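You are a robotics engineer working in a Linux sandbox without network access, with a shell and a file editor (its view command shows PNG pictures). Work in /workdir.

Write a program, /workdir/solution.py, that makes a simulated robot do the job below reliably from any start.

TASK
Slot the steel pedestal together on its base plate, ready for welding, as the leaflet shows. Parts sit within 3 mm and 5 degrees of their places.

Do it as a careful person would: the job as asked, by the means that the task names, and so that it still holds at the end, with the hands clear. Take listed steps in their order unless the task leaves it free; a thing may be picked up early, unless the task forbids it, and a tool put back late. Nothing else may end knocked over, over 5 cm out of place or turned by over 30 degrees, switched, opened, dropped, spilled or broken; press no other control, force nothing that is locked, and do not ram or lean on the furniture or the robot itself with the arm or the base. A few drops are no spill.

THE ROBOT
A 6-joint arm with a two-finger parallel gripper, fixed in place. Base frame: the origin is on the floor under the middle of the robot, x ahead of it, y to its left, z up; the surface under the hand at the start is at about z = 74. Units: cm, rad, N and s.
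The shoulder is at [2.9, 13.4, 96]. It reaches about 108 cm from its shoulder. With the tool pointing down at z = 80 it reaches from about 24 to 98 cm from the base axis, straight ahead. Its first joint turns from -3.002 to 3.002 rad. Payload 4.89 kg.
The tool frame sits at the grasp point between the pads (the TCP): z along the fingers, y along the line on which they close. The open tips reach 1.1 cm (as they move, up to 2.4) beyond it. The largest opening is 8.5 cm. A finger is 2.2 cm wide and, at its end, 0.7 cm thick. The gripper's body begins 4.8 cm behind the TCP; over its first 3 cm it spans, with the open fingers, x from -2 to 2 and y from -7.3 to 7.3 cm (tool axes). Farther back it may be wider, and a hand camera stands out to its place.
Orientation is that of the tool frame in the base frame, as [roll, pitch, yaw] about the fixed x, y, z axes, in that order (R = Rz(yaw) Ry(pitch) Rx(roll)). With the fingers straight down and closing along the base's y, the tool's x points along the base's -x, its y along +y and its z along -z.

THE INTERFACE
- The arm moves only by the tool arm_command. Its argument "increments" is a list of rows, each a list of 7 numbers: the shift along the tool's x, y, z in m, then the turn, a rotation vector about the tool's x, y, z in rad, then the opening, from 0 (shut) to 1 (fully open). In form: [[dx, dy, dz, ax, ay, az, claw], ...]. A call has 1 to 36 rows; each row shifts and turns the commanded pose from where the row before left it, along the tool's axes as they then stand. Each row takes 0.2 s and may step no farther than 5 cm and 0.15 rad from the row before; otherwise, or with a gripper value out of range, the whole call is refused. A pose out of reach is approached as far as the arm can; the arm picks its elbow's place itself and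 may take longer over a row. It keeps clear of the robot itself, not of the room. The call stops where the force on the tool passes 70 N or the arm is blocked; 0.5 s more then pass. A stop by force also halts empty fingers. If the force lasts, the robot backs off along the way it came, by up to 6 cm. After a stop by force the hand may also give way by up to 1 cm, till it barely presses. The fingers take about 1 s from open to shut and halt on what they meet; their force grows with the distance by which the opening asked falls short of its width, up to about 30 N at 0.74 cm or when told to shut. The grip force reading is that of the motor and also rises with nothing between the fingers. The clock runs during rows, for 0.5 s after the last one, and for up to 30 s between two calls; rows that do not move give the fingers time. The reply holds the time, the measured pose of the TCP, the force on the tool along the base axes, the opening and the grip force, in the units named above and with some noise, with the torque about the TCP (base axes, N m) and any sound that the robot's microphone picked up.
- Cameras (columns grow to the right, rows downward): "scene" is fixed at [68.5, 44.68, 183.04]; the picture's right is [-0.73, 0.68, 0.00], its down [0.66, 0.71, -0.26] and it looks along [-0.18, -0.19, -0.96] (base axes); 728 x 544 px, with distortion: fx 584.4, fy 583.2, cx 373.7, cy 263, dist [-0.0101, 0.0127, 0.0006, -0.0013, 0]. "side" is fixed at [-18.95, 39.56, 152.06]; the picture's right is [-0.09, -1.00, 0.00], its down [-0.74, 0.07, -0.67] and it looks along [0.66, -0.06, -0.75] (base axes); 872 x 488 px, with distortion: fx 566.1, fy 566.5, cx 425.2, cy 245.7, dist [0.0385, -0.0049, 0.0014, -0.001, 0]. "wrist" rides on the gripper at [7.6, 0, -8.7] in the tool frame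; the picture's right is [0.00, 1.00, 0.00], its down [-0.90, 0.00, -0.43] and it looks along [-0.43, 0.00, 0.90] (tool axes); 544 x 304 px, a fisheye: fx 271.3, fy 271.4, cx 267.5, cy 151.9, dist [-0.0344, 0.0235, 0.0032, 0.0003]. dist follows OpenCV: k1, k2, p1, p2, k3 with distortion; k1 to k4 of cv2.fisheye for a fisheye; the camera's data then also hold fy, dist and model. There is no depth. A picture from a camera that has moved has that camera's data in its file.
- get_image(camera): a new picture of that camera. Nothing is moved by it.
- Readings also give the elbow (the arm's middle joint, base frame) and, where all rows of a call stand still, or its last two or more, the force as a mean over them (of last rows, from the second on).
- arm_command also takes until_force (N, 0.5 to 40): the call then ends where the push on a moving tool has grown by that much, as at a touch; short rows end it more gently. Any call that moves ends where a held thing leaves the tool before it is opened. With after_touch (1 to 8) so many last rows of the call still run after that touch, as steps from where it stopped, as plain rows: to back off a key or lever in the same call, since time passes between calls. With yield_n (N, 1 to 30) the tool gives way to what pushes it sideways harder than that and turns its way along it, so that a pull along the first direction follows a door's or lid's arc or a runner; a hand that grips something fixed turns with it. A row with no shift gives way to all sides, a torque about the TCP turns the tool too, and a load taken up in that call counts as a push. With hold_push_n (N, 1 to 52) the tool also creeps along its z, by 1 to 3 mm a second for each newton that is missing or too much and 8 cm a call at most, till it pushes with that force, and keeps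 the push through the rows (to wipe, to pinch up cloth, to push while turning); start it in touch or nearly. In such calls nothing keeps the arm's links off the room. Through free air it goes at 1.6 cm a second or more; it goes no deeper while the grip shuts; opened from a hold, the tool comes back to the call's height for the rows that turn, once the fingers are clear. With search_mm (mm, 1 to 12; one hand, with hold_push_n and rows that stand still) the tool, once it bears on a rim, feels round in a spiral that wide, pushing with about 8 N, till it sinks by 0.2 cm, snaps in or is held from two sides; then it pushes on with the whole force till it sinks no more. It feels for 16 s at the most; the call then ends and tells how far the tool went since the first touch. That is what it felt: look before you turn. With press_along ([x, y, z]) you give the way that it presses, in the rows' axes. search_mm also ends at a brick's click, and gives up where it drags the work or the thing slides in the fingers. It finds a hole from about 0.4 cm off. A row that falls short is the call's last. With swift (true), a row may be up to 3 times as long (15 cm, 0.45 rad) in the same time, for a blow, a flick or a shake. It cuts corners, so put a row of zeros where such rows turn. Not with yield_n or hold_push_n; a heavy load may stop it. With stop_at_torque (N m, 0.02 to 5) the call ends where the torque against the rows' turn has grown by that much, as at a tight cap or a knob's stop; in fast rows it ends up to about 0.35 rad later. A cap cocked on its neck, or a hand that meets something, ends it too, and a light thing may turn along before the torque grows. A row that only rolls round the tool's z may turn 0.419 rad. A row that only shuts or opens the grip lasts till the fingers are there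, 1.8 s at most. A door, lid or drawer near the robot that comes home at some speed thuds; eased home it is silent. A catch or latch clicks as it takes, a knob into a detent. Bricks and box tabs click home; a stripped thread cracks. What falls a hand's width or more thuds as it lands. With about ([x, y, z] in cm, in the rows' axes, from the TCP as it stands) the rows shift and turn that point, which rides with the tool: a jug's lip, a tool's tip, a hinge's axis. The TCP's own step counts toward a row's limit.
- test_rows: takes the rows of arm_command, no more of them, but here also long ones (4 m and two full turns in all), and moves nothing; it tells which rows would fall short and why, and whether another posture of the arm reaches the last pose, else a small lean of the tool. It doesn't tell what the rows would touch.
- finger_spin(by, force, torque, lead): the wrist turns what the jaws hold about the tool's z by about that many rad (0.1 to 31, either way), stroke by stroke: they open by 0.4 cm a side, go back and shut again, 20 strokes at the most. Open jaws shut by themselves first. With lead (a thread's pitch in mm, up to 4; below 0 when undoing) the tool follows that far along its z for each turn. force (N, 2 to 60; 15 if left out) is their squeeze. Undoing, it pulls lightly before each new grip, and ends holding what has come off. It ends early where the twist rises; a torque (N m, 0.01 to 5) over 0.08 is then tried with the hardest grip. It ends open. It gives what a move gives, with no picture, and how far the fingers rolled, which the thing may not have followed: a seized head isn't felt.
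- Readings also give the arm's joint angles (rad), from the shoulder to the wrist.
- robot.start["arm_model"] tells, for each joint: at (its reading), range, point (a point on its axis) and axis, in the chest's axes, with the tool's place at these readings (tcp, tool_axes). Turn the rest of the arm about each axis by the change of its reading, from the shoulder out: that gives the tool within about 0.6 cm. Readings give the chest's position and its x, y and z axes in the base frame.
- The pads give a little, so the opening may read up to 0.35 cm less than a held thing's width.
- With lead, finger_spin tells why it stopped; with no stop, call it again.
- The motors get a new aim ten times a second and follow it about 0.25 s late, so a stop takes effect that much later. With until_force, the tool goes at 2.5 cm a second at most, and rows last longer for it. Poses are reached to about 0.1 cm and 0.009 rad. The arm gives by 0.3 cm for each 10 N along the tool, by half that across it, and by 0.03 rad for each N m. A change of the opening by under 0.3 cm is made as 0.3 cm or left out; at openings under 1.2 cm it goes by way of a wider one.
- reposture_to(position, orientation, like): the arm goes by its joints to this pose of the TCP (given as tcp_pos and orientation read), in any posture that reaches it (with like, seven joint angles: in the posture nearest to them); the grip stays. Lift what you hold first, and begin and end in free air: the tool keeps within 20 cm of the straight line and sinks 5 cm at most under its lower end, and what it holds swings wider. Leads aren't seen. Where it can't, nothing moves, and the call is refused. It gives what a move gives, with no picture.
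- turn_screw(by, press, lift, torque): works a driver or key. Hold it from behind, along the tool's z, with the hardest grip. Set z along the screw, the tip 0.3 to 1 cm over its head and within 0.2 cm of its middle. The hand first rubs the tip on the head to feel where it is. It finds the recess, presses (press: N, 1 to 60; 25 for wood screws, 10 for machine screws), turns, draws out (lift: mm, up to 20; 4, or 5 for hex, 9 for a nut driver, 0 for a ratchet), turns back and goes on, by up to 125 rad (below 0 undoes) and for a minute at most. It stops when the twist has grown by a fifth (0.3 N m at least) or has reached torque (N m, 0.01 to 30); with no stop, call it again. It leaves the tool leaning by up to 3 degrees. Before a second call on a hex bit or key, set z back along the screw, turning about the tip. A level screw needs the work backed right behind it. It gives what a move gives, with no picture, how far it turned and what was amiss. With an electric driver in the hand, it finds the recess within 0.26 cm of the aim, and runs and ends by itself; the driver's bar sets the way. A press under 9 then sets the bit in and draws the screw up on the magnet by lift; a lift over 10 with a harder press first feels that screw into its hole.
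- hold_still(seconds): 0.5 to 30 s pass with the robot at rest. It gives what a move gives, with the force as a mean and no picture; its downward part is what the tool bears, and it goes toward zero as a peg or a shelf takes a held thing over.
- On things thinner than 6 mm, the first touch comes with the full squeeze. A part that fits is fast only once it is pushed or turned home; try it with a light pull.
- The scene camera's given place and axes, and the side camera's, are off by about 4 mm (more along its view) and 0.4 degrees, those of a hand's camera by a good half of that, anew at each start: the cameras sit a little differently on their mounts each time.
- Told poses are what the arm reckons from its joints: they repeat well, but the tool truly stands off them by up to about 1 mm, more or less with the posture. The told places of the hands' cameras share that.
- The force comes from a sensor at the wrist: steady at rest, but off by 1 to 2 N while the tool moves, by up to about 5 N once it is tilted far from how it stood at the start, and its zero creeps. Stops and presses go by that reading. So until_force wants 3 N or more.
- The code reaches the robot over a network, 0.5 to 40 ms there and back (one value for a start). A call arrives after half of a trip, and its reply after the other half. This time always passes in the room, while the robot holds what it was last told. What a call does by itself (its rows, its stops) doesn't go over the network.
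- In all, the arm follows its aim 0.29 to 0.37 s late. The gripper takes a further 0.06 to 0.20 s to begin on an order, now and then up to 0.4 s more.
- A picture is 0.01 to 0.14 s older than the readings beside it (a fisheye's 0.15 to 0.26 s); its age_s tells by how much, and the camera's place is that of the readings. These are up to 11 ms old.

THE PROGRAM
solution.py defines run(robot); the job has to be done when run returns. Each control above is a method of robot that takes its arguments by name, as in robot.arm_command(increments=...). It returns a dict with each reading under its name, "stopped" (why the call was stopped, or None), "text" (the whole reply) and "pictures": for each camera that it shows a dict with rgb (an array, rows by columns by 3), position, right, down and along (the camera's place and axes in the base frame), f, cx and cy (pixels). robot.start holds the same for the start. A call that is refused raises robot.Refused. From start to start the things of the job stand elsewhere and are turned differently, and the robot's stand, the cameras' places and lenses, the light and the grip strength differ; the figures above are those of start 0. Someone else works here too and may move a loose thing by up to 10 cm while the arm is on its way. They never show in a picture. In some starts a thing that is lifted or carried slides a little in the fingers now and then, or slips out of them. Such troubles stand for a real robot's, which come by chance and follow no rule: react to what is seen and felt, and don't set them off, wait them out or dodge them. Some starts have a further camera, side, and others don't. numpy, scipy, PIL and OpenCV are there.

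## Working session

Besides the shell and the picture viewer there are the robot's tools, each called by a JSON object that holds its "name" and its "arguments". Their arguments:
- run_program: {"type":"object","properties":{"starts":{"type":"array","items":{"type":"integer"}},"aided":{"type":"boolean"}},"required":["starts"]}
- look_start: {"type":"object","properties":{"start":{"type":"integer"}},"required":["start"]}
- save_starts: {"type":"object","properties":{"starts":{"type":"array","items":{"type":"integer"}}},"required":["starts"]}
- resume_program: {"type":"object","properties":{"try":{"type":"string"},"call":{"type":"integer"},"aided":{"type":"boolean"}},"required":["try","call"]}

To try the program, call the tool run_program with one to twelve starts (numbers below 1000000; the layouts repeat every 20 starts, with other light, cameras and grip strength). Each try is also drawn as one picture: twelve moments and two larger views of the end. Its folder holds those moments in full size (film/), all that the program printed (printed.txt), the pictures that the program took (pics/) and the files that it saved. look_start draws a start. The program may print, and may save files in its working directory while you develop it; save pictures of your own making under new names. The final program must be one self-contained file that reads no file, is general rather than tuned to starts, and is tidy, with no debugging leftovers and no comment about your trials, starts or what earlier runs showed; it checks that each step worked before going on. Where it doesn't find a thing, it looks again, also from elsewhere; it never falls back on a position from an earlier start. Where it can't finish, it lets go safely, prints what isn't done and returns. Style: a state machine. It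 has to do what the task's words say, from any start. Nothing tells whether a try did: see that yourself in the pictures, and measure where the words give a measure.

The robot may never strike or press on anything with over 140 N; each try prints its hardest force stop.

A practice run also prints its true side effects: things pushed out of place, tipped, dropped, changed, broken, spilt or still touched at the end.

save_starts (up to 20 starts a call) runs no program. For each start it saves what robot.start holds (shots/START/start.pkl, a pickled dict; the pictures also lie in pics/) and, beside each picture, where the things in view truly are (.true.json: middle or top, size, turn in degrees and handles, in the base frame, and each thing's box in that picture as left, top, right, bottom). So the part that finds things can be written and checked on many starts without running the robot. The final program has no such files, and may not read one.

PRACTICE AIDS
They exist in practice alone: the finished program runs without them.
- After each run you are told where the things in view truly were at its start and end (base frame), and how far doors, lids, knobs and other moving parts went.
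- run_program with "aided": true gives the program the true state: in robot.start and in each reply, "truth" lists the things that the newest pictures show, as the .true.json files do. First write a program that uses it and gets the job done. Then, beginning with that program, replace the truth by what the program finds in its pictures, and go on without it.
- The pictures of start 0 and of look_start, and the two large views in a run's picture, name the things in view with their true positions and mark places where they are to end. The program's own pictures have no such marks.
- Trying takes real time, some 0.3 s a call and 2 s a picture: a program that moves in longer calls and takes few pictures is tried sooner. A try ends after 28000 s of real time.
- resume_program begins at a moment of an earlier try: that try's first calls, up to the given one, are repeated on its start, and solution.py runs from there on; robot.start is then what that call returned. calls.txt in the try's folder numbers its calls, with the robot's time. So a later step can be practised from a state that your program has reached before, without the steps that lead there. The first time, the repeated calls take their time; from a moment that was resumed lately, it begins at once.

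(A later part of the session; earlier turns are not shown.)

```bash
cd /workdir; ls; cat build.sh; wc -l src/*.py
```

```text
build.sh
cam.py
cw.py
e1.py
ed.py
edge.py
ev_find.py
evf.txt
exp7.py
fit1.py
fit2.py
fit3.py
fit4.py
fit5.py
he7.npy
ins.py
lg.py
mkres.py
mont.py
off.py
off2.py
pics
pl.py
q1.py
q10.py
q11.py
q12.py
q13.py
q14.py
q15.py
q16.py
q17.py
q18.py
q19.py
q2.py
q20.py
q21.py
q22.py
q23.py
q24.py
q25.py
q26.py
q27.py
q28.py
q29.py
q3.py
q30.py
q31.py
q32.py
q33.py
q34.py
q35.py
q36.py
q37.py
q8.py
q9.py
r1.py
r2.py
r3.py
r4.py
r5.py
r6.py
r7.py
runs
shots
sm.py
sm2.py
solution.py
src
src_v1
src_v1b
src_v2a
src_v2b
src_v3a
src_v3b
src_v4a
src_v4b
src_v4c
src_v5a
src_v5b
src_v5c
src_v5d
src_v5e
start0
sum.py
t1.py
t2.py
t3.py
t4.py
t5.py
t6.py
t7.py
t8.py
truth.py
v
x_cfg.py
x_dbg.py
x_drop.py
x_frame.py
x_map.py
x_mid.py
x_pat.py
x_pocket.py
x_res.py
x_scoop.py
x_stop.py
xbase.py
#!/bin/bash
# build.sh dev [extra files] | final
cd /workdir; cat src/p[1-9]_*.py > solution.py
if [ "$1" != final ]; then cat src/dev.py >> solution.py; shift; for f in "$@"; do cat $f >> solution.py; done; fi
python3 -c "import ast;ast.parse(open('solution.py').read())" && wc -l solution.py
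   98 src/dev.py
  286 src/p1_base.py
   93 src/p2_find.py
  257 src/p3_parts.py
  167 src/p4_arm.py
  378 src/p5_plan.py
  505 src/p6_job.py
 1784 total
```

```bash
cd /workdir; cat src/p6_job.py
```

```text
# ---------------------------------------------------------------- the job

PROBES, FAR_SLIDE, LOW_LEVEL = 24, 2.6, 0.7
STRETCHES = [(x, y, LOW_LEVEL) for x in (-40, -20, 2, 24, 46) for y in (-13, 5, 21)]
PERCHES = [(0, 0, 6.2), (0, 0, 3.5), (-28, 0, 6.4), (24.5, 2, 5.4), (29.5, -11, 2.9)]    # on top of other parts


@dataclass(eq=False)
class Lead:
    """A place to look at: for a part of one kind, or with no kind for whatever is missing."""
    promise: float
    place: np.ndarray
    kind: Kind = None
    side: float = 0.0


class Job:
    """The state machine: each state does one step, checks it and gives the next state."""

    def __init__(self, robot):
        self.arm = Arm(robot)
        self.world = Planner(self.arm)
        self.overview = [self.arm.picture(data) for data in robot.start["pictures"].values()]
        self.leads = []
        self.given_up = []
        self.part = self.plan = self.held = self.lead = self.just_found = None
        self.calibrated = False
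        self.tries = Counter()

    def run(self):
        state = self.survey
        while state:
            try:
                state = state()
            except (Trouble, ValueError) as trouble:    # the latter comes from a fit without a solution
                print("trouble:", trouble)
                state = None if state == self.finish else self.recover
        for name, number in Counter(seat.kind.name for seat in self.world.empty).items():
            print(f"not done: {number} x {name} not seen in place")

    def count(self, what):
        """How often this has been tried before."""
        self.tries[what] += 1
        return self.tries[what] - 1

    # ---- helpers

    def travel(self, goal, least=0.0):
        self.arm.move(*self.world.route(goal, least, self.part, self.held), still=2)

    def view(self, place, sides, distance):
        """Pictures of a place from those of these sides that the arm can get to."""
        self.arm.opening, pictures = FULL_OPENING, []
        for side in sides:
            hand = self.world.viewpoint(place, side, distance)
            if hand is not None:
                self.travel(hand)
                pictures.append(self.arm.look())
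        return pictures

    def holding(self):
        return abs(self.arm.width - self.plan.grip.width) < 0.3

    def check_hold(self):
        if not self.holding():
            raise Trouble("the part is not between the fingers")

    def missing(self, kind):
        return sum(seat.kind is kind for seat in self.world.empty) > sum(part.kind is kind for part in self.world.loose)

    def begin_search(self, near, stretches):
        """Lists the stretches to look over, the nearest first and each from three sides."""
        self.leads = [lead for lead in self.leads if lead.kind]
        self.leads += [Lead(promise - norm(np.subtract(place, near)) / 300, np.array(place), None, side)
                       for place in stretches for promise, side in ((0.65, 0), (0.45, -0.8), (0.3, 0.8))]

    def look_for(self, kind, *places):
        """Starts a search for a part of that kind, with these places first."""
        self.begin_search(places[0], STRETCHES + PERCHES)
        self.leads += [Lead(1.0, np.array(place), kind) for place in places]

    def lose(self, *places):
        """Forgets where the present part is, so that it is looked for."""
        self.world.loose.remove(self.part)
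        self.look_for(self.part.kind, *places)
        self.part = self.held = None

    def find(self, kind, place):
        """Looks closely at a place from three sides; gives a new part of that kind that lies there, or None."""
        world = self.world
        pictures = self.view(place + (0, 0, kind.resting(UPRIGHT)[2, 3] / 3), (-0.9, 0, 0.9), 23)

        def likeliest(place):
            seats = [seat for seat in world.empty if seat.kind is kind and norm((seat.middle - place)[:2]) < 5]
            fits = identify(pictures, kind, place, world.clutter(place[2]), seats)
            fits = [(part, share) for part, share in fits if world.is_new(part)]
            return max(fits, key=lambda fit: fit[1] - world.oddness(fit[0]), default=[None])[0]

        if len(pictures) < 2:
            return None
        part, level = likeliest(place), world.support(place)
        if not part and 0.25 < abs(level - place[2]) < 1:
            place = np.array([*place[:2], level])
            part = likeliest(place)
        if part and norm((part.middle - place)[:2]) > 3:
            part = likeliest(np.array([*part.middle[:2], place[2]])) or part
        if not part:
            return None
        part = part.levelled()
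        gap = world.support(part.foot) - part.bottom
        if abs(gap) < 0.3 and abs(part.pose[2, 2] - np.cos(part.rest)) < 1e-6:
            part = part.moved(z=gap)
        return measure(pictures, part, ON_THE_LEVEL)[0]

    def check(self, seat, picture):
        """Sees whether a part is in its seat; if it is not seen there, it is looked for."""
        world = self.world
        if not confirm(picture, seat):
            world.seated.remove(seat)
            world.empty = sorted(world.empty + [seat], key=lambda seat: ORDER.index(seat.kind))
            self.look_for(seat.kind, seat.foot)

    def follow_base(self, picture):
        """Measures the base plate, which lies loose, past the hand and the parts; tells whether it was seen."""
        arm, world = self.arm, self.world
        parts = world.loose + world.seated + [Part(self.part.kind, arm.pose @ self.held)]
        hidden = picture.covered(hand_boxes(arm.pose, arm.width) + [part.box for part in parts])

        def fit(base):
            top = shifted(base, z=BASE_TOP)
            outline = BASE_OUTLINE[picture.sample(hidden, carried(top, [BASE_OUTLINE[:, :3]]), 1)[0] == 0]
            numbers, share = fit_edges(lambda numbers: [(picture, placed(top @ pose_of(*numbers), outline))],
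                                       np.zeros(4), (0.5, 0.5, 0, 0.05), dull_steel, (5, 3, 2, 1.5))
            return base @ pose_of(*numbers), share

        base, share = fit(world.base)
        if share < 0.75:
            centred = shifted(world.base, *-world.base[:3, 3])
            rim = placed(shifted(centred, z=BASE_TOP), BASE_RIM)
            shifts = match_outline(picture, not_bench, rim, world.base[:3, 3], 11, np.pi)
            base, share = max((fit(shift @ centred) for _, shift in shifts), key=lambda fit: fit[1], default=(base, 0))
        seat = carried(inv(world.base), self.plan.goal.middle)
        if share >= 0.75 and norm(carried(base, seat) - self.plan.goal.middle) > 0.08:
            world.move_base(base)
        return share >= 0.75

    def overlook_base(self):
        """Measures the base plate from where all of it shows; tells whether it had moved."""
        before = self.plan.goal.middle
        self.travel(hand_at(0, -3, 20, QUARTER))
        return self.follow_base(self.arm.look()) and norm(self.plan.goal.middle - before) > 0.1

    def touch_down(self, hand, bottom):
        """Goes across to a pose and feels down from there; gives the height of the touch, or None."""
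        arm = self.arm
        free = arm.force
        arm.move(at_height(arm.aim, hand[2, 3]), hand, step=0.8, still=1)
        if norm((arm.force - free)[:2]) < 3:
            arm.settle(hand)
        self.check_hold()
        touched = arm.feel(at_height(arm.aim, bottom), 5, step=0.2)
        self.check_hold()
        return arm.pose[2, 3] if touched else None

    def feel_home(self, hand, beside, depth):
        """Touches the rim beside the opening, then tries the likeliest places till the part sinks below it."""
        arm, bottom = self.arm, hand[2, 3] - 0.6
        rim = self.touch_down(at_height(beside, arm.aim[2, 3]), bottom + depth)
        if rim is None:
            return False
        span = np.linspace(-0.45, 0.45, 31)
        offsets, top = grid(span, span, 0).reshape(-1, 3), rim + 0.4
        odds = prior = np.exp(-norm(offsets, axis=1) / 0.12)
        for probe in range(PROBES):
            if rim > hand[2, 3] + depth + FAR_SLIDE:
                break
            height = self.touch_down(at_height(shifted(hand, *offsets[odds.argmax()]), top), bottom)
            if height is None:
                break
            caught = rim - depth + 0.2 < height < rim - 0.08
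            if caught:
                arm.feel(at_height(arm.aim, bottom), 14, step=0.2)
                height = arm.pose[2, 3]
            if height < rim - depth + 0.2:
                return True
            gaps = norm(offsets[:, :2] - (arm.pose - hand)[:2, 3], axis=1)
            odds = odds * np.interp(gaps, (0.04, 0.09, 0.17, 0.3), (0.05, 1, 1, 0.3) if caught else (0.03, 0.2, 1, 1))
            top = max(rim + 0.4, height + depth + 0.3)
            if height > rim + 0.25 or probe % 5 == 2:    # the rim tells whether the part has slid in the fingers
                before, rim = rim, self.touch_down(at_height(beside, top), bottom + depth) or rim
                odds = prior if abs(rim - before) > 0.15 else odds
        return False

    # ---- states

    def survey(self):
        """Finds the fixture and the leaflet; looks from further places while it doesn't."""
        arm, attempt = self.arm, self.count("survey")
        if attempt > 4:
            return self.finish
        arm.move(at_height(arm.aim, HIGH))
        if attempt:
            bearing = (0.7, 0.0, 1.4, -0.7)[attempt - 1]
            lookout = pose_of(yaw=bearing) @ hand_at(45, 0, BENCH_HEIGHT + HIGH + 5, 0)
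            arm.move(*arm.turning(arm.aim, inv(arm.frame) @ lookout, [0.33, 0.67, 1]), still=2)
            self.overview += [arm.look(camera) for camera in ("wrist", *arm.fixed_cameras)]
        fixture, score = find_fixture([picture.posed(pose_of(z=-BENCH_HEIGHT) @ arm.frame @ picture.pose)
                                       for picture in self.overview])
        if score < 0.6:
            return self.survey
        self.rebase(inv(arm.frame) @ pose_of(z=BENCH_HEIGHT) @ fixture)
        arm.move(*arm.turning(arm.aim, hand_at(0, -8, HIGH, QUARTER, 0.2), [0.33, 0.67, 1]), still=2)
        self.overview += [arm.look(camera) for camera in ("wrist", *arm.fixed_cameras)]
        self.world.leaflet, score = find_leaflet(self.overview)
        return self.calibrate if score > 0.15 else self.survey

    def rebase(self, change):
        self.arm.rebase(change)
        self.overview = [picture.posed(inv(change) @ picture.pose) for picture in self.overview]
        if self.world.leaflet is not None:
            self.world.leaflet = inv(change) @ self.world.leaflet

    def calibrate(self):
        """Measures the base plate and how the wrist camera sits, from several sides and a touch."""
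        arm, middle = self.arm, (0, 0, BASE_TOP)
        arm.mount, arm.opening = np.eye(4), FULL_OPENING
        pictures = []

        def take(heading, distance, aside=0.0):
            self.travel(shifted(looking_at(middle, np.radians(heading), distance), x=aside))
            pictures.append(arm.look())

        def views(numbers, outline=BASE_OUTLINE):
            plate_edges = placed(pose_of(*numbers[:4]), outline)
            return [(picture.posed(picture.pose @ pose_of(*numbers[4:])), plate_edges) for picture in pictures]

        take(90, 28)
        numbers, spread = [*middle] + [0] * 7, [3, 3, 0.3, 0.1] + [0] * 6
        numbers, _ = fit_edges(lambda numbers: views(numbers, BASE_RIM), numbers, spread, not_bench, (24, 12, 6))
        numbers, share = fit_edges(views, numbers, spread, dull_steel, (5, 3, 2))
        if share < 0.5:
            return self.survey
        middle = (*numbers[:2], BASE_TOP)
        for side in ((0, 25), (0, 19), (90, 21, -13), (90, 21, 13), (170, 25), (170, 19), (90, 18)):
            take(*side)
        arm.find_bias()
        arm.grip(0)
        reach = finger_reach(0)
        tips_down = hand_at(*middle[:2], BASE_TOP + reach, QUARTER)
        arm.move(shifted(tips_down, z=1.5))
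        if not arm.feel(shifted(tips_down, z=-1.5), 4, step=0.1):
            return self.survey
        numbers[2] = arm.pose[2, 3] - reach
        arm.move(shifted(arm.aim, z=3))
        spread = [3, 3, 0, 0.1, 1, 1, 1, 0.02, 0.02, 0.02]
        numbers, share = fit_edges(views, numbers, spread, dull_steel, (8, 5, 3, 2, 1.5))
        if share < 0.6:
            return self.survey
        arm.mount = pose_of(*numbers[4:])
        self.rebase(pose_of(*numbers[:4]) @ pose_of(z=-BASE_TOP))
        self.calibrated = True
        self.begin_search((*RACKS[1][:2], 0), STRETCHES)
        return self.choose

    def choose(self):
        """Looks for what is missing; then takes the next part in the leaflet's order."""
        world = self.world
        kinds = [seat.kind for seat in world.empty if seat.kind not in self.given_up]
        if not kinds:
            return self.review if self.count("review") < 1 else self.finish
        wanted = [kind for kind in kinds if self.missing(kind)]
        self.leads = [lead for lead in self.leads if lead.kind in wanted or wanted and not lead.kind]
        if self.leads:
            self.lead = max(self.leads, key=lambda lead: lead.promise)
            self.leads.remove(self.lead)
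            return self.examine if self.lead.kind else self.scan
        kind = kinds[0]
        if self.count(kind) < 16 + 4 * len(kind.seats):
            self.part, self.plan = world.next_move(kind)
            if self.plan:
                return self.approach
        self.given_up.append(kind)
        return self.choose if ORDER.index(kind) > ORDER.index(TOP_PLATE) else self.finish

    def scan(self):
        """Looks over a stretch of the bench and notes what resembles a missing part."""
        place = self.lead.place
        for picture, kind in product(self.view(place, [self.lead.side], 29), filter(self.missing, ORDER)):
            noted = []
            poses = map(kind.resting, kind.rests)
            for score, part in sightings(picture, kind, poses, place, 13, self.world.clutter(place[2])):
                spot = np.array([*part.middle[:2], place[2]])
                if score > 0.33 and on_bench(spot, 1) and all(norm(spot - lead.place) > 2.5 for lead in noted):
                    noted.append(Lead(score, spot, kind))
            self.leads += noted[:4]
        return self.choose

    def examine(self):
        """Follows up a lead."""
        kind, place = self.lead.kind, self.lead.place
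        self.leads = [lead for lead in self.leads if lead.kind is not kind or norm(lead.place - place) > 1.2]
        part = self.just_found = self.find(kind, place)
        seat = part and next((seat for seat in self.world.empty if seat.kind is kind and part.sits_at(seat, 0.3)), None)
        if seat:
            self.world.empty.remove(seat)
            self.world.seated.append(seat)
        elif part:
            self.world.loose.insert(0, part)
        return self.choose

    def approach(self):
        """Comes to the part and measures it afresh, since it may have been moved."""
        arm, part, grip = self.arm, self.part, self.plan.grip
        hand = part.pose @ grip.hand
        step, arm.opening, hand = {"grasp": (self.grasp, grip.opening, hand),
                                   "scoop": (self.scoop, SCOOP_OPENING, scoop_poses(part, grip)[0]),
                                   "shove": (self.shove, 0, hand), "drag": (self.shove, 0, hand)}[self.plan.means]
        trusted, self.just_found = part is self.just_found, None
        self.travel(hand @ pose_of(z=-APPROACH), TRAVEL)
        found = confirm(arm.look(), part)
        if not found and not trusted:
            self.lose(part.foot)
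            return self.choose
        if found and part.rest == UPRIGHT:
            part.pose = found.pose
        return step

    def shove(self):
        """Sets the fingertips down behind the part, or on it, and takes it along into the open."""
        arm, part, goal = self.arm, self.part, self.plan.goal
        hand, shift, drag = part.pose @ self.plan.grip.hand, goal.middle - part.middle, self.plan.means == "drag"
        arm.move(hand @ pose_of(z=-1.5), step=1.0)
        if not arm.feel(shifted(hand, z=-0.4), 4, step=0.15):
            arm.settle(shifted(hand, z=0.15), height=0.05)
        elif arm.pose[2, 3] < hand[2, 3] + 0.6:
            arm.send([shifted(arm.aim, z=-0.15 if drag else 0.1)], 1.0, still=1)
        else:
            raise Trouble("the fingers met something")
        self.world.tried.append(hand)
        arm.feel(shifted(arm.aim, *shift * (1 + 2 * SHOVE_GAP / norm(shift))), 13 if drag else 6, step=0.4)
        self.lose(goal.foot, part.foot)
        arm.move(shifted(arm.aim, *-0.5 * shift / norm(shift)) @ pose_of(z=-4), step=1.0)
        return self.choose

    def scoop(self):
        """Pinches a flat plate's overhanging top edge and swings the plate upright."""
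        arm, part, grip = self.arm, self.part, self.plan.grip
        under, lifted = scoop_poses(part, grip)
        arm.move(under @ pose_of(z=-2), step=0.8, still=1)
        arm.settle(under @ pose_of(z=-2), height=0.05)
        arm.feel(under, 5, step=0.3)
        if norm((arm.pose - under)[:3, 3]) > 0.5:
            raise Trouble("the finger did not get under the plate")
        arm.grip(0)
        arm.move(shifted(lifted, z=0.2), step=0.3, still=1)
        arm.grip(0)
        self.check_hold()
        held = inv(lifted) @ raised(part, SCOOP_SLOPE)
        swing = [shifted(raised(part, angle) @ inv(held), z=0.6) for angle in np.linspace(SCOOP_SLOPE, QUARTER, 12)]
        arm.move(*swing, still=1)
        if not arm.feel(shifted(arm.aim, z=-2), 4, step=0.15):
            raise Trouble("the plate did not come to stand")
        part.pose = raised(part, QUARTER)
        arm.grip(grip.width + RELEASE_GAP)
        return self.grasp

    def grasp(self):
        """Goes in along the fingers, closes them and lifts the part clear."""
        arm, grip = self.arm, self.plan.grip
        hand = self.part.pose @ grip.hand
        start = hand @ pose_of(z=(inv(hand) @ arm.pose)[2, 3] + 0.3)
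        arm.move(start, still=1)
        arm.settle(start)
        growth = finger_reach(grip.width) - finger_reach(arm.opening)
        if grip.shallow:
            arm.move(hand @ pose_of(z=-0.8), step=0.6)
        touched = arm.feel(hand @ pose_of(z=(growth + 0.3) * grip.shallow), 5, step=0.1 if grip.shallow else 0.5)
        if (inv(hand) @ arm.pose)[2, 3] < -0.5:
            raise Trouble("the fingers met something")
        if touched or grip.shallow:
            clear = arm.pose @ pose_of(z=-growth - 0.07)
            arm.move(clear, still=1)
            arm.settle(clear, height=0.05)
        arm.grip(0)
        self.check_hold()
        x, _, z = (inv(arm.pose) @ hand)[:3, 3]
        self.held = pose_of(x, 0, z) @ inv(grip.hand)
        arm.move(shifted(arm.aim, *self.world.way_out(self.part)), step=0.5)
        return self.carry

    def carry(self):
        """Takes the part to just over its goal."""
        arm, world, goal = self.arm, self.world, self.plan.goal
        self.check_hold()
        if goal not in world.empty:
            self.travel(shifted(goal.pose @ inv(self.held), z=3.2))
            return self.set_down
        entry = 5.1 if goal.kind is END_PLATE else goal.kind.depth
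        self.travel(shifted(goal.pose @ inv(self.held), z=entry + 3.2))
        before, picture = goal.middle, arm.look()
        if not self.follow_base(picture) and self.count(self.plan) < 1:
            self.overlook_base()
            return self.carry
        if norm(goal.middle - before) > 1:
            return self.carry
        if goal.kind is TOP_PLATE:
            found, share = measure([picture], Part(TOP_PLATE, arm.pose @ self.held), (0.3, 0.3, 0.3, 0.01, 0.05, 0.05))
            if share > 0.6:
                self.held = inv(arm.pose) @ found.pose
        return self.insert

    def insert(self):
        """Feels the part home; if it won't go in, sees whether it has slid far or the base plate has moved."""
        arm, seat = self.arm, self.plan.goal
        hand, hover, depth = seat.pose @ inv(self.held), arm.aim[2, 3], seat.kind.depth
        outward, (along, across) = (seat.pose - self.world.base)[:3, 3] * (1, 1, 0), seat.pose[:3, :2].T
        aside = outward / norm(outward) if seat.kind in RINGS else along + across * np.copysign(1, across @ outward)
        if self.feel_home(hand, shifted(hand, *0.6 * aside), depth):
            return self.release
        if arm.pose[2, 3] > hand[2, 3] + depth + FAR_SLIDE:
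            return self.regrip
        arm.move(at_height(arm.aim, hover + 2), step=0.8)
        return self.carry if self.overlook_base() and self.count(self.plan) < 3 else self.put_aside

    def regrip(self):
        """Takes a part that has slid down to the fingertips deeper again, while it stands on the rim."""
        arm = self.arm
        arm.grip(self.plan.grip.width + RELEASE_GAP)
        arm.feel(shifted(arm.aim, z=-FAR_SLIDE), 4)
        arm.grip(0)
        self.check_hold()
        arm.move(shifted(arm.aim, z=FAR_SLIDE), step=0.5)
        return self.carry if self.count((self.plan, "regrip")) < 1 else self.put_aside

    def put_aside(self):
        """Finds a place to put the held part down for a new grip, at best with room for it to fall over."""
        part, picks = Part(self.part.kind, self.arm.pose @ self.held), [(0, self.plan.grip)]
        self.held = inv(self.arm.pose) @ shifted(part.pose, z=-FAR_SLIDE)    # it may hang that much lower
        for margin in (6.0, 4.0, 2.0):
            self.plan = self.world.pair(part, picks, self.world.spots(self.part, part.rest, margin), self.part)
            if self.plan:
                return self.carry
        return self.finish

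    def set_down(self):
        self.arm.feel(shifted(self.plan.goal.pose @ inv(self.held), z=-0.8 - FAR_SLIDE), 4, step=0.15)
        return self.release

    def release(self):
        arm, world, goal = self.arm, self.world, self.plan.goal
        arm.grip(self.plan.grip.width + RELEASE_GAP)
        if goal in world.empty:
            world.loose.remove(self.part)
            world.empty.remove(goal)
            world.seated.append(goal)
            self.part = self.held = None
        else:
            self.lose(goal.foot)
        arm.move(arm.aim @ pose_of(z=-4), step=1.0)
        return self.inspect if goal in world.seated else self.choose

    def inspect(self):
        """Checks that the part has stayed in its seat."""
        self.arm.move(shifted(self.arm.aim, z=4), still=2)
        self.check(self.plan.goal, self.arm.look())
        return self.choose

    def review(self):
        """Checks once more the parts that a knock could have unseated."""
        for seat in [seat for seat in self.world.seated if seat.kind in (LUG, *RINGS)]:
            for picture in self.view(seat.middle, [0], 20):
                self.check(seat, picture)
        return self.choose

    def recover(self):
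        """Gets clear after a trouble. A part that is still held goes on; any other is looked for anew."""
        arm = self.arm
        if self.count("recover") > 25:
            return self.finish
        if self.held is not None and self.holding():
            arm.move(shifted(arm.aim, z=6), step=1.0)
            return self.carry if self.count(self.part) < 2 else self.put_aside
        if self.part in self.world.loose:
            if self.held is None:
                self.world.tried.append(self.part.pose @ self.plan.grip.hand)
            self.lose((*arm.pose[:2, 3], LOW_LEVEL), self.part.foot)
        arm.grip(min(FULL_OPENING, max(arm.width + RELEASE_GAP, arm.opening)))
        arm.send([arm.aim @ pose_of(z=-4)], 1.0)
        arm.aim = arm.pose
        return self.choose if self.calibrated else self.survey

    def finish(self):
        """Puts down what is still held and takes the hand clear."""
        arm = self.arm
        if self.held is not None:
            arm.send([at_height(arm.aim, 2.5)], 0.3, until_force=4)
            arm.grip(min(FULL_OPENING, arm.width + RELEASE_GAP))
        arm.send([at_height(arm.aim, max(arm.aim[2, 3], 22))], 2.0)
        return None


def run(robot):
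    Job(robot).run()
```

```bash
cd /workdir; cat src/p5_plan.py
```

```text
# ---------------------------------------------------------------- room for the hand

LOAD_FLOOR, TRAVEL, HIGH = 3.2, 15.5, 36.0
ROOM, ELBOW_ROOM, RELEASE_GAP, SHOVE_GAP, APPROACH = 1.0, 7.0, 0.9, 0.3, 4.5
SCOOP_SLOPE, SCOOP_OPENING, SCOOP_DEPTH = np.radians(40), 1.9, 1.1
SPOTS = [(-28, -1.5, RACK_TOP), (-28, 4.5, RACK_TOP), (24.5, -0.5, RACK_TOP), (24.5, 4.5, RACK_TOP),
         (0, -14, 0), (0, 14, 0), (29.5, -11, 2.4)]


def hand_spheres(*openings):
    """Balls (x, y, z, radius) in the tool frame that cover the hand at these openings."""
    side = []
    for opening in openings:
        half, tip = opening / 2, finger_reach(opening)
        side += ([(x, half + 0.35, tip - 0.35, 0.35) for x in (-0.75, 0, 0.75)]
                 + [(x, half + 0.6, tip - z, 0.6) for x in (-0.5, 0.5) for z in (1.1, 1.8, 2.5, 3.2)]
                 + [(x, half + 1.9, tip - 5.3, 1.3) for x in (-0.7, 0.7)]
                 + [(0, y, z, 2.0) for y in (1.5, 4.1 + 0.28 * half) for z in (-6.3, -8.5)])
    body = ([(0, 0, z, 4.5) for z in (-10, -14, -18)]
            + [(0, 0, -24, 7.0), (8.2, 0, -10, 2.3), (5, 0, -12, 2.2), (-4.8, 0, -11.5, 3.0)])
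    return np.array(side + [(x, -y, z, radius) for x, y, z, radius in side] + body)


def hand_boxes(hand, opening):
    """What the wrist camera sees of the hand: its links and its fingers."""
    return [(hand @ pose_of(z=-5), np.array([2, 7.3, 3])), (hand, np.array([1.1, opening / 2 + 1.2, 2.4]))]


def part_spheres(kind, pose=np.eye(4)):
    """Balls that cover a part in that pose."""
    axes = [np.linspace(low + 0.2, high - 0.2, int((high - low) / 1.2 + 1.5)) for low, high in zip(kind.low, kind.high)]
    points = carried(pose, list(product(*axes)))
    return np.c_[points, np.full(len(points), 0.2)]


def clearance(poses, spheres, boxes):
    """For each pose, the least gap between the balls that ride on it and the boxes (pose, half sizes)."""
    centres = spheres[:, :3] @ poses[:, :3, :3].transpose(0, 2, 1) + poses[:, None, :3, 3]
    least = np.full(len(poses), np.inf)
    for pose, half in boxes:
        beyond = abs((centres - pose[:3, 3]) @ pose[:3, :3]) - half
        gaps = norm(np.maximum(beyond, 0), axis=-1) + np.minimum(beyond.max(-1), 0) - spheres[:, 3]
        least = np.minimum(least, gaps.min(-1))
    return least


def looking_at(point, heading, distance, lean=0.0):
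    """The hand's pose that has the point in the middle of the wrist picture."""
    return hand_at(*point, heading, lean) @ pose_of(*(-WRIST_VIEW * distance - WRIST_CAMERA))


def raised(part, angle):
    """The pose of a flat plate whose top edge has been raised by that angle, about its bottom edge."""
    hinge = pose_of(0, part.kind.low[1], part.kind.low[2])
    return part.pose @ hinge @ pose_of(roll=-angle) @ inv(hinge)


def scoop_poses(part, grip):
    """The hand with its fingers round a flat plate's top edge, and where it has lifted that edge."""
    pinch = shifted(grip.hand, z=-SCOOP_DEPTH - grip.tips[2, 3])
    under = pose_of(y=-0.2, roll=-SCOOP_SLOPE) @ pose_of(y=SCOOP_OPENING / 2 - 0.12)
    return part.pose @ under @ pinch, raised(part, SCOOP_SLOPE) @ pinch


def ledges(kind, shelves):
    """Flat poses on the shelves (boxes) in which a plate's top edge sticks out over their edge."""
    flat, poses = kind.resting(LYING), []
    flat = shifted(flat, y=-flat[1, 3] - (1.3 if kind is LUG else 1.5))
    for (shelf, half), quarter in product(shelves, range(4)):
        along, across = np.roll(half[:2], quarter)
        play = along - min(kind.high[0] + 0.5, 5.5)
        poses += [shelf @ pose_of(yaw=quarter * QUARTER) @ shifted(flat, offset, -across, half[2])
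                  for offset in np.linspace(-play, play, 7) if play > 0]
    return poses


@dataclass(eq=False)
class Plan:
    grip: Grip
    goal: Part
    means: str = "grasp"     # or "scoop", "shove", "drag"


class Planner:
    """Knows what stands where, and finds grips, places and ways that leave the hand room."""

    def __init__(self, arm):
        self.arm = arm
        self.leaflet = None
        self.base = np.eye(4)
        self.loose = [Part(kind, pose) for kind in ORDER for pose in kind.stores]
        self.empty = [Part(kind, pose) for kind in ORDER for pose in kind.seats]
        self.seated = []
        self.tried = []          # poses of the hand that are not worth taking again

    def move_base(self, base):
        for seat in self.empty + self.seated:
            seat.pose = base @ inv(self.base) @ seat.pose
        self.base = base

    def shelves(self):
        """The racks, and the top plate while it waits on its stand."""
        stand = Part(TOP_PLATE, TOP_PLATE.stores[0])
        return RACK_BOXES[:2] + [part.box for part in self.loose if part.kind is TOP_PLATE and part.sits_at(stand, 1)]

    def fixtures(self):
        return [BENCH_BOX, (self.base @ BASE_BOX[0], BASE_BOX[1]), *RACK_BOXES]

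    def obstacles(self, but=None):
        parts = [box for part in self.loose + self.seated if part is not but for box in part.boxes]
        return self.fixtures() + WALL_BOXES + leaflet_boxes(self.leaflet) + parts

    def known_above(self, level, but=None):
        return leaflet_boxes(self.leaflet) + [part.box for part in self.loose + self.seated
                                              if part is not but and part.middle[2] > level + 0.2]

    def clutter(self, level):
        """The boxes of the known things that would hide or mimic a part resting at that level."""
        racks = [box for rack in RACKS for box in rim_boxes(np.eye(4), *rack, RACK_TOP)]
        return self.known_above(level) + racks + rim_boxes(self.base, *BASE, BASE_TOP)

    def support(self, place):
        """The height of the bench, base plate or shelf at that place."""
        tops = [pose[2, 3] + half[2] for pose, half in self.fixtures() + self.shelves()
                if (abs(carried(inv(pose), place)[:2]) < half[:2]).all() and pose[2, 3] < place[2]]
        return max(tops, default=0)

    def is_new(self, part):
        """Whether a sighting neither is a known part nor runs through one."""
        points = part_spheres(part.kind, part.pose)[:, :3]
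        for other in self.loose + self.seated:
            pose, half = other.box
            apart = 0.4 if other.kind is not part.kind else 1.6 if part.kind in RINGS else 1.0
            inside = (abs(carried(inv(pose), points)) < half).all(1)
            if norm(part.middle - other.middle) < apart or inside.mean() > 0.35:
                return False
        return True

    def oddness(self, part):
        """How much less a sighting counts for leaning, or for not resting on what is under it."""
        upward, gap = abs(part.pose[2, :3]), abs(part.bottom - self.support(part.foot))
        return 0.1 * (0.15 < upward[1] < 0.99) + 0.03 * (upward.max() < 0.99) + 0.05 * (gap > 0.3)

    def rate(self, hands, spheres, part=None):
        """How well these poses suit the hand; minus infinity for those that it can't take."""
        arm, merits = self.arm, np.full(len(hands), -np.inf)
        lean = np.arccos(np.clip(-hands[:, 2, 2], -1, 1))
        which = np.flatnonzero((lean < 1.0) & arm.reaches(hands) & arm.reaches(shifted(hands, z=8)))
        hands = shifted(hands[which], z=0.2)
        room = clearance(hands, spheres, self.obstacles(part))
        ease = np.minimum(room, 2 * clearance(hands, spheres, leaflet_boxes(self.leaflet)) - 2.8).clip(max=0.8)
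        for tried in self.tried:
            ease -= np.exp(-norm((hands - tried)[:, :3, 3], axis=1)) * (1 + abs(hands[:, :3, 1] @ tried[:3, 1]))
        merits[which] = np.where(room > 0.12, ease - lean[which] - 0.1 * abs(arm.twist(hands)), -np.inf)
        return merits

    # ---- grips and goals

    def plan(self, part):
        """A grip and a goal for the part: its seat if it can be, else a rest that is nearer to that."""
        kind, others = part.kind, [other.box for other in self.loose if other is not part]
        seats = [seat for seat in self.empty
                 if seat.kind is kind and clearance(seat.pose[None], part_spheres(kind), others)[0] > -0.1]
        picks, flat = self.picks(part, part), kind not in RINGS and part.rest == LYING and abs(part.pose[2, 1]) > 0.3
        plan = self.pair(part, picks, seats, part)
        if not plan and flat:
            edges = self.free(part, ledges(kind, self.shelves()), margin=1.0)
            plan = self.scoop(part, seats) or self.pair(part, picks, edges, part, scoopable=True)
        elif not plan and part.rest != UPRIGHT:
            plan = self.pair(part, picks, self.spots(part, part.rest - QUARTER), part)
        return plan or self.pair(part, picks, self.spots(part, part.rest), part) or self.shove(part)

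    def next_move(self, kind):
        """A part of that kind and its plan; if all are hemmed in, a ring beside them and a plan that sets it aside."""
        parts = [part for part in self.loose if part.kind is kind]
        for part in parts:
            if plan := self.plan(part):
                return part, plan

        def gap(other):
            return clearance(other.pose[None], part_spheres(other.kind), [part.box for part in parts])[0]

        for other in sorted(self.loose, key=gap):
            if other.kind in RINGS and other not in parts and gap(other) < 2 * ELBOW_ROOM:
                spots = [spot for spot in self.spots(other, other.rest) if gap(spot) > max(ELBOW_ROOM, gap(other) + 5)]
                if plan := self.pair(other, self.picks(other, other), spots, other):
                    return other, plan
        return None, None

    def scoop(self, part, seats):
        """A plan to raise a flat plate by its overhanging top edge and take it to one of the seats."""
        grip = part.pose[2, 2] ** 2 < 0.02 and self.scoop_grip(part)
        plan = grip and self.pair(Part(part.kind, raised(part, QUARTER)), [(0, grip)], seats, part)
        return plan and replace(plan, means="scoop")

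    def picks(self, part, but):
        """The grips for which there is room on the part, each with its merit."""
        picks, turns = [], part.kind.turns
        for wide in part.kind.grips:
            for grip in (wide, replace(wide, tight=True, cost=wide.cost + 1)):
                merits = self.rate(part.pose @ turns @ grip.hand, hand_spheres(grip.opening, grip.width), but)
                if merits.max() > -np.inf:
                    picks.append((merits.max() - grip.cost, replace(grip, tips=turns[merits.argmax()] @ grip.tips)))
                    break
        return picks

    def free(self, part, poses, margin):
        """The part in those of the poses where it would keep that far from all but what it rests on."""
        goals, spheres = [Part(part.kind, pose) for pose in poses], part_spheres(part.kind)
        return [goal for goal in goals
                if clearance(shifted(goal.pose[None], z=0.2), spheres, self.obstacles(part))[0] > 0.1
                and clearance(goal.pose[None], spheres, self.known_above(goal.bottom, part))[0] > margin]

    def spots(self, part, rest, margin=2.0):
        """Places with room all round where the part could be put down that way."""
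        poses = [pose_of(x, y, z, yaw) @ part.kind.resting(rest) for x, y, z in SPOTS
                 for yaw in np.radians((0, -45, 45, -90, 90) if rest == LYING else (0,))
                 if (z <= RACK_TOP or part.kind is TOP_PLATE) and np.hypot(*part.middle[:2] - (x, y)) > 2]
        return self.free(part, poses, margin)

    def shove(self, part):
        """A plan that takes a hemmed-in part to where it can be gripped, or else to where one more shove will do."""

        def best(shoves, worth):
            return max([(-np.inf, None)] + [(merit + worth(plan.goal), plan) for merit, plan in shoves],
                       key=lambda option: option[0])

        def gripped(goal):
            return max((merit for merit, _ in self.picks(goal, part)), default=-np.inf)

        shoves = self.shoves(part, part)
        return best(shoves, gripped)[1] or best(shoves, lambda goal: best(self.shoves(goal, part), gripped)[0])[1]

    def shoves(self, part, but):
        """The plans to push a part, or to drag it by its top, for which there is room, each with its merit."""
        points, shut = carried(part.pose, part.kind.edges[:, :3]), hand_spheres(0)
        yaw, shoves = np.arctan2(part.pose[1, 0], part.pose[0, 0]), []
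        square = QUARTER * np.round(yaw / QUARTER) - yaw    # along the gaps between the base plate and the racks
        for quarter, skew, distance in product(range(4), (0, square, -0.4, 0.4, 0.8), (3, 5, 8, 12, 16)):
            track = pose_of(*part.middle[:2], 0, yaw + quarter * QUARTER + skew)
            shift, goal = distance * track[:3, 0], part.moved(*distance * track[:3, 0])
            way = np.array([shifted(part.pose, *share * shift + (0, 0, 0.3)) for share in np.linspace(0, 1, 9)])
            room = clearance(way, part_spheres(part.kind), self.obstacles(but))
            graze = max(0, min(room[0], 0.2) - room.min())
            if graze > 0.25 or not on_bench(goal.middle, 6):
                continue
            local = carried(inv(track), points)
            local = local[abs(local[:, 1]) < 1.1]
            rear = local[local[:, 0] < local[:, 0].min() + 0.4].min(0)
            behind = [hand_at(rear[0] - SHOVE_GAP - 1.1, 0, rear[2], turn * QUARTER, lean)
                      for turn, lean in product(range(4), (0, -0.25, 0.25))]
            on_top = [hand_at(x, 0, local[:, 2].max(), turn * QUARTER / 2, lean) @ pose_of(-1.1 * np.sign(lean))
                      for x, turn, lean in product((-0.3, 0.6), range(8), (0, -0.3, 0.3, -0.6, 0.6))]
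            tips = track @ np.array(behind + on_top)
            hands = shifted(tips @ pose_of(z=-finger_reach(0)), z=0.3)
            merits = np.min([self.rate(shifted(hands, *share * shift), shut, but) for share in (0, 0.5, 1)], axis=0)
            merits -= np.repeat([0, 1.5, 2.5], [len(behind), len(on_top) // 2, len(on_top) // 2])
            drop = abs(self.support(goal.foot) - self.support(part.foot))
            if merits.max() > -np.inf:
                means = "shove" if merits.argmax() < len(behind) else "drag"
                shoves.append((merits.max() - distance / 20 - abs(skew) - drop / 2 - 8 * graze,
                               Plan(Grip(inv(part.pose) @ tips[merits.argmax()], 0), goal, means)))
        return shoves

    def pair(self, part, picks, goals, but, scoopable=False):
        """The best plan that takes the part with one of the picks (merit, grip) to one of the goals."""
        if not goals:
            return None
        turns, options = part.kind.turns, []
        poses = np.array([goal.pose @ turns for goal in goals]).reshape(-1, 4, 4)
        ways = norm(poses[:, :3, 3] - part.pose[:3, 3], axis=1)
        for merit, grip in picks:
            hands = poses @ grip.hand
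            roll = abs(self.arm.twist(hands) - self.arm.twist(part.pose @ grip.hand))
            merits = self.rate(hands, hand_spheres(grip.width + RELEASE_GAP, grip.width), but)
            merits += merit - ways / 200 - 0.15 * roll
            for goal, row in zip(goals, merits.reshape(len(goals), -1)):
                if row.max() > -np.inf:
                    options.append((row.max(), grip, goal, goal.pose @ turns[row.argmax()]))
        for _, grip, goal, pose in sorted(options, key=lambda option: -option[0]):
            if scoopable and not self.scoop_grip(goal, but):
                continue
            if self.arm.can_visit(part.pose @ grip.hand, pose @ grip.hand):
                goal.pose = pose
                return Plan(grip, goal)
        return None

    def scoop_grip(self, part, but=None):
        """The pinch with which a finger gets under the top edge of this flat plate, or None."""
        for turn in part.kind.turns:
            grip = replace(part.kind.grips[0], tips=turn @ part.kind.grips[0].tips)
            under, lifted = scoop_poses(part, grip)
            hands = np.array([under @ pose_of(z=-4), under, lifted, raised(part, QUARTER) @ grip.hand])
            merits = self.rate(hands, hand_spheres(SCOOP_OPENING), but or part)
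            fresh = all(norm((part.pose @ grip.hand - tried)[:3, 3]) > 4 for tried in self.tried)
            if fresh and merits.min() > -np.inf and self.arm.can_visit(*hands):
                return grip
        return None

    # ---- views and ways

    def viewpoint(self, point, side, distance):
        """A free pose from which the wrist camera looks at the point, as nearly as wished.

        The side is an angle from the robot's side, or from the back where the pedestal would hide the point.
        """
        hidden = self.seated and abs(point[0]) < 9.5 and 2 < point[1] < 9 and point[2] < 3
        heading = side - QUARTER if hidden else side + QUARTER
        options = list(product((0, -0.3, 0.3, -0.7, 0.7), (0, 0.25, 0.5, 0.75), (0, 4, 9, 15)))
        hands = np.array([looking_at(point, heading + turn, distance + back, lean) for turn, lean, back in options])
        spheres = hand_spheres(FULL_OPENING)
        spheres[:, 3] += 1.5
        merits = self.rate(hands, spheres) - [abs(turn) + back / 12 for turn, _, back in options]
        return hands[merits.argmax()] if merits.max() > -np.inf else None

    def way_out(self, part):
        """The first shift of a part that is picked up: upward, and out from under the seated top plate."""
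        spheres, roofs = part_spheres(part.kind), [seat.box for seat in self.seated if seat.kind is TOP_PLATE]

        def room(shift):
            return clearance(np.array([shifted(part.pose, *shift[:2], z) for z in range(2, 7)]), spheres, roofs).min()

        shifts = [(0, 0, 2), (0, -1.5, 1), (0, 1.5, 1), (-1.5, 0, 1), (1.5, 0, 1)]
        return max(shifts, key=lambda shift: min(room(shift), ROOM))

    def route(self, goal, least, part=None, held=None):
        """Poses that lead up, across and down to a goal. A load is kept low and is led round the pedestal."""
        arm, start = self.arm, self.arm.aim
        spheres, boxes = hand_spheres(arm.opening), self.obstacles(part if held is not None else None)
        if held is not None:
            spheres = np.vstack([spheres, part_spheres(part.kind, held)])
            boxes.append(block(0, 0, 400, 400, LOAD_FLOOR))
        samples = arm.turning(start, goal, np.linspace(0, 1, 9))
        angle = sum(norm(turn_between(a, b)) for a, b in zip(samples, samples[1:]))

        def lack(poses):
            return np.maximum(ROOM - clearance(poses, spheres, boxes), 0.6 * ROOM * ~arm.reaches(poses))

        def over(pose):
            heights = pose[2, 3] + np.arange(0, 20, 0.5)
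            costs = 50 * lack(np.array([at_height(pose, z) for z in heights])) + abs(heights - least)
            return heights[costs.argmin()]

        def along(corners, step):
            """Poses along a line of corners (x, y, z, share of the turn)."""
            points = []
            for a, b in zip(corners, corners[1:]):
                count = int(np.ceil(max(norm((b - a)[:3]) / step, (b - a)[3] * angle / 0.13)))
                points += list(np.linspace(a, b, count + 1)[1:])
            points = np.array(points or corners[-1:])
            poses = arm.turning(start, goal, points[:, 3])
            poses[:, :3, 3] = points[:, :3]
            return poses

        def length(corners):
            return norm(np.diff(corners[:, :3], axis=0), axis=1) @ (corners[1:, 2] + corners[:-1, 2]) ** 2

        (x0, y0, z0), (x1, y1, z1) = start[:3, 3], goal[:3, 3]
        near = max(0.0, 1 - 11 / (np.hypot(x1 - x0, y1 - y0) + 1e-6))
        ways = [[], [(x0 + near * (x1 - x0), y0 + near * (y1 - y0), near)]]
        for lane in (-12, 2, 12):
            ways += [[(x0, lane, 0)], [(x1, lane, 1)], [(x0, lane, 0), (x1, lane, 1)]]
        first, last, routes = over(start), over(goal), []
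        for level, way in product(min(first, last) + np.arange(0, 20, 2.0), ways):
            corners = [(x0, y0, z, 0) for z in (z0, first, max(first, level))] + [(x, y, level, s) for x, y, s in way]
            x, y, z, share = corners[-1]
            corners += [(x, y, max(last, z), share)] + [(x1, y1, z, 1) for z in (max(last, level), last, z1)]
            routes.append(np.array(corners))
        best = (ROOM, None)
        for route in sorted(routes, key=length):
            best = min(best, (lack(along(route[1:-1], 1.5)).max(), route), key=lambda option: option[0])
            if best[0] == 0:
                break
        if best[1] is None:
            raise Trouble("there is no free way")
        return along(best[1], 3.0)
```

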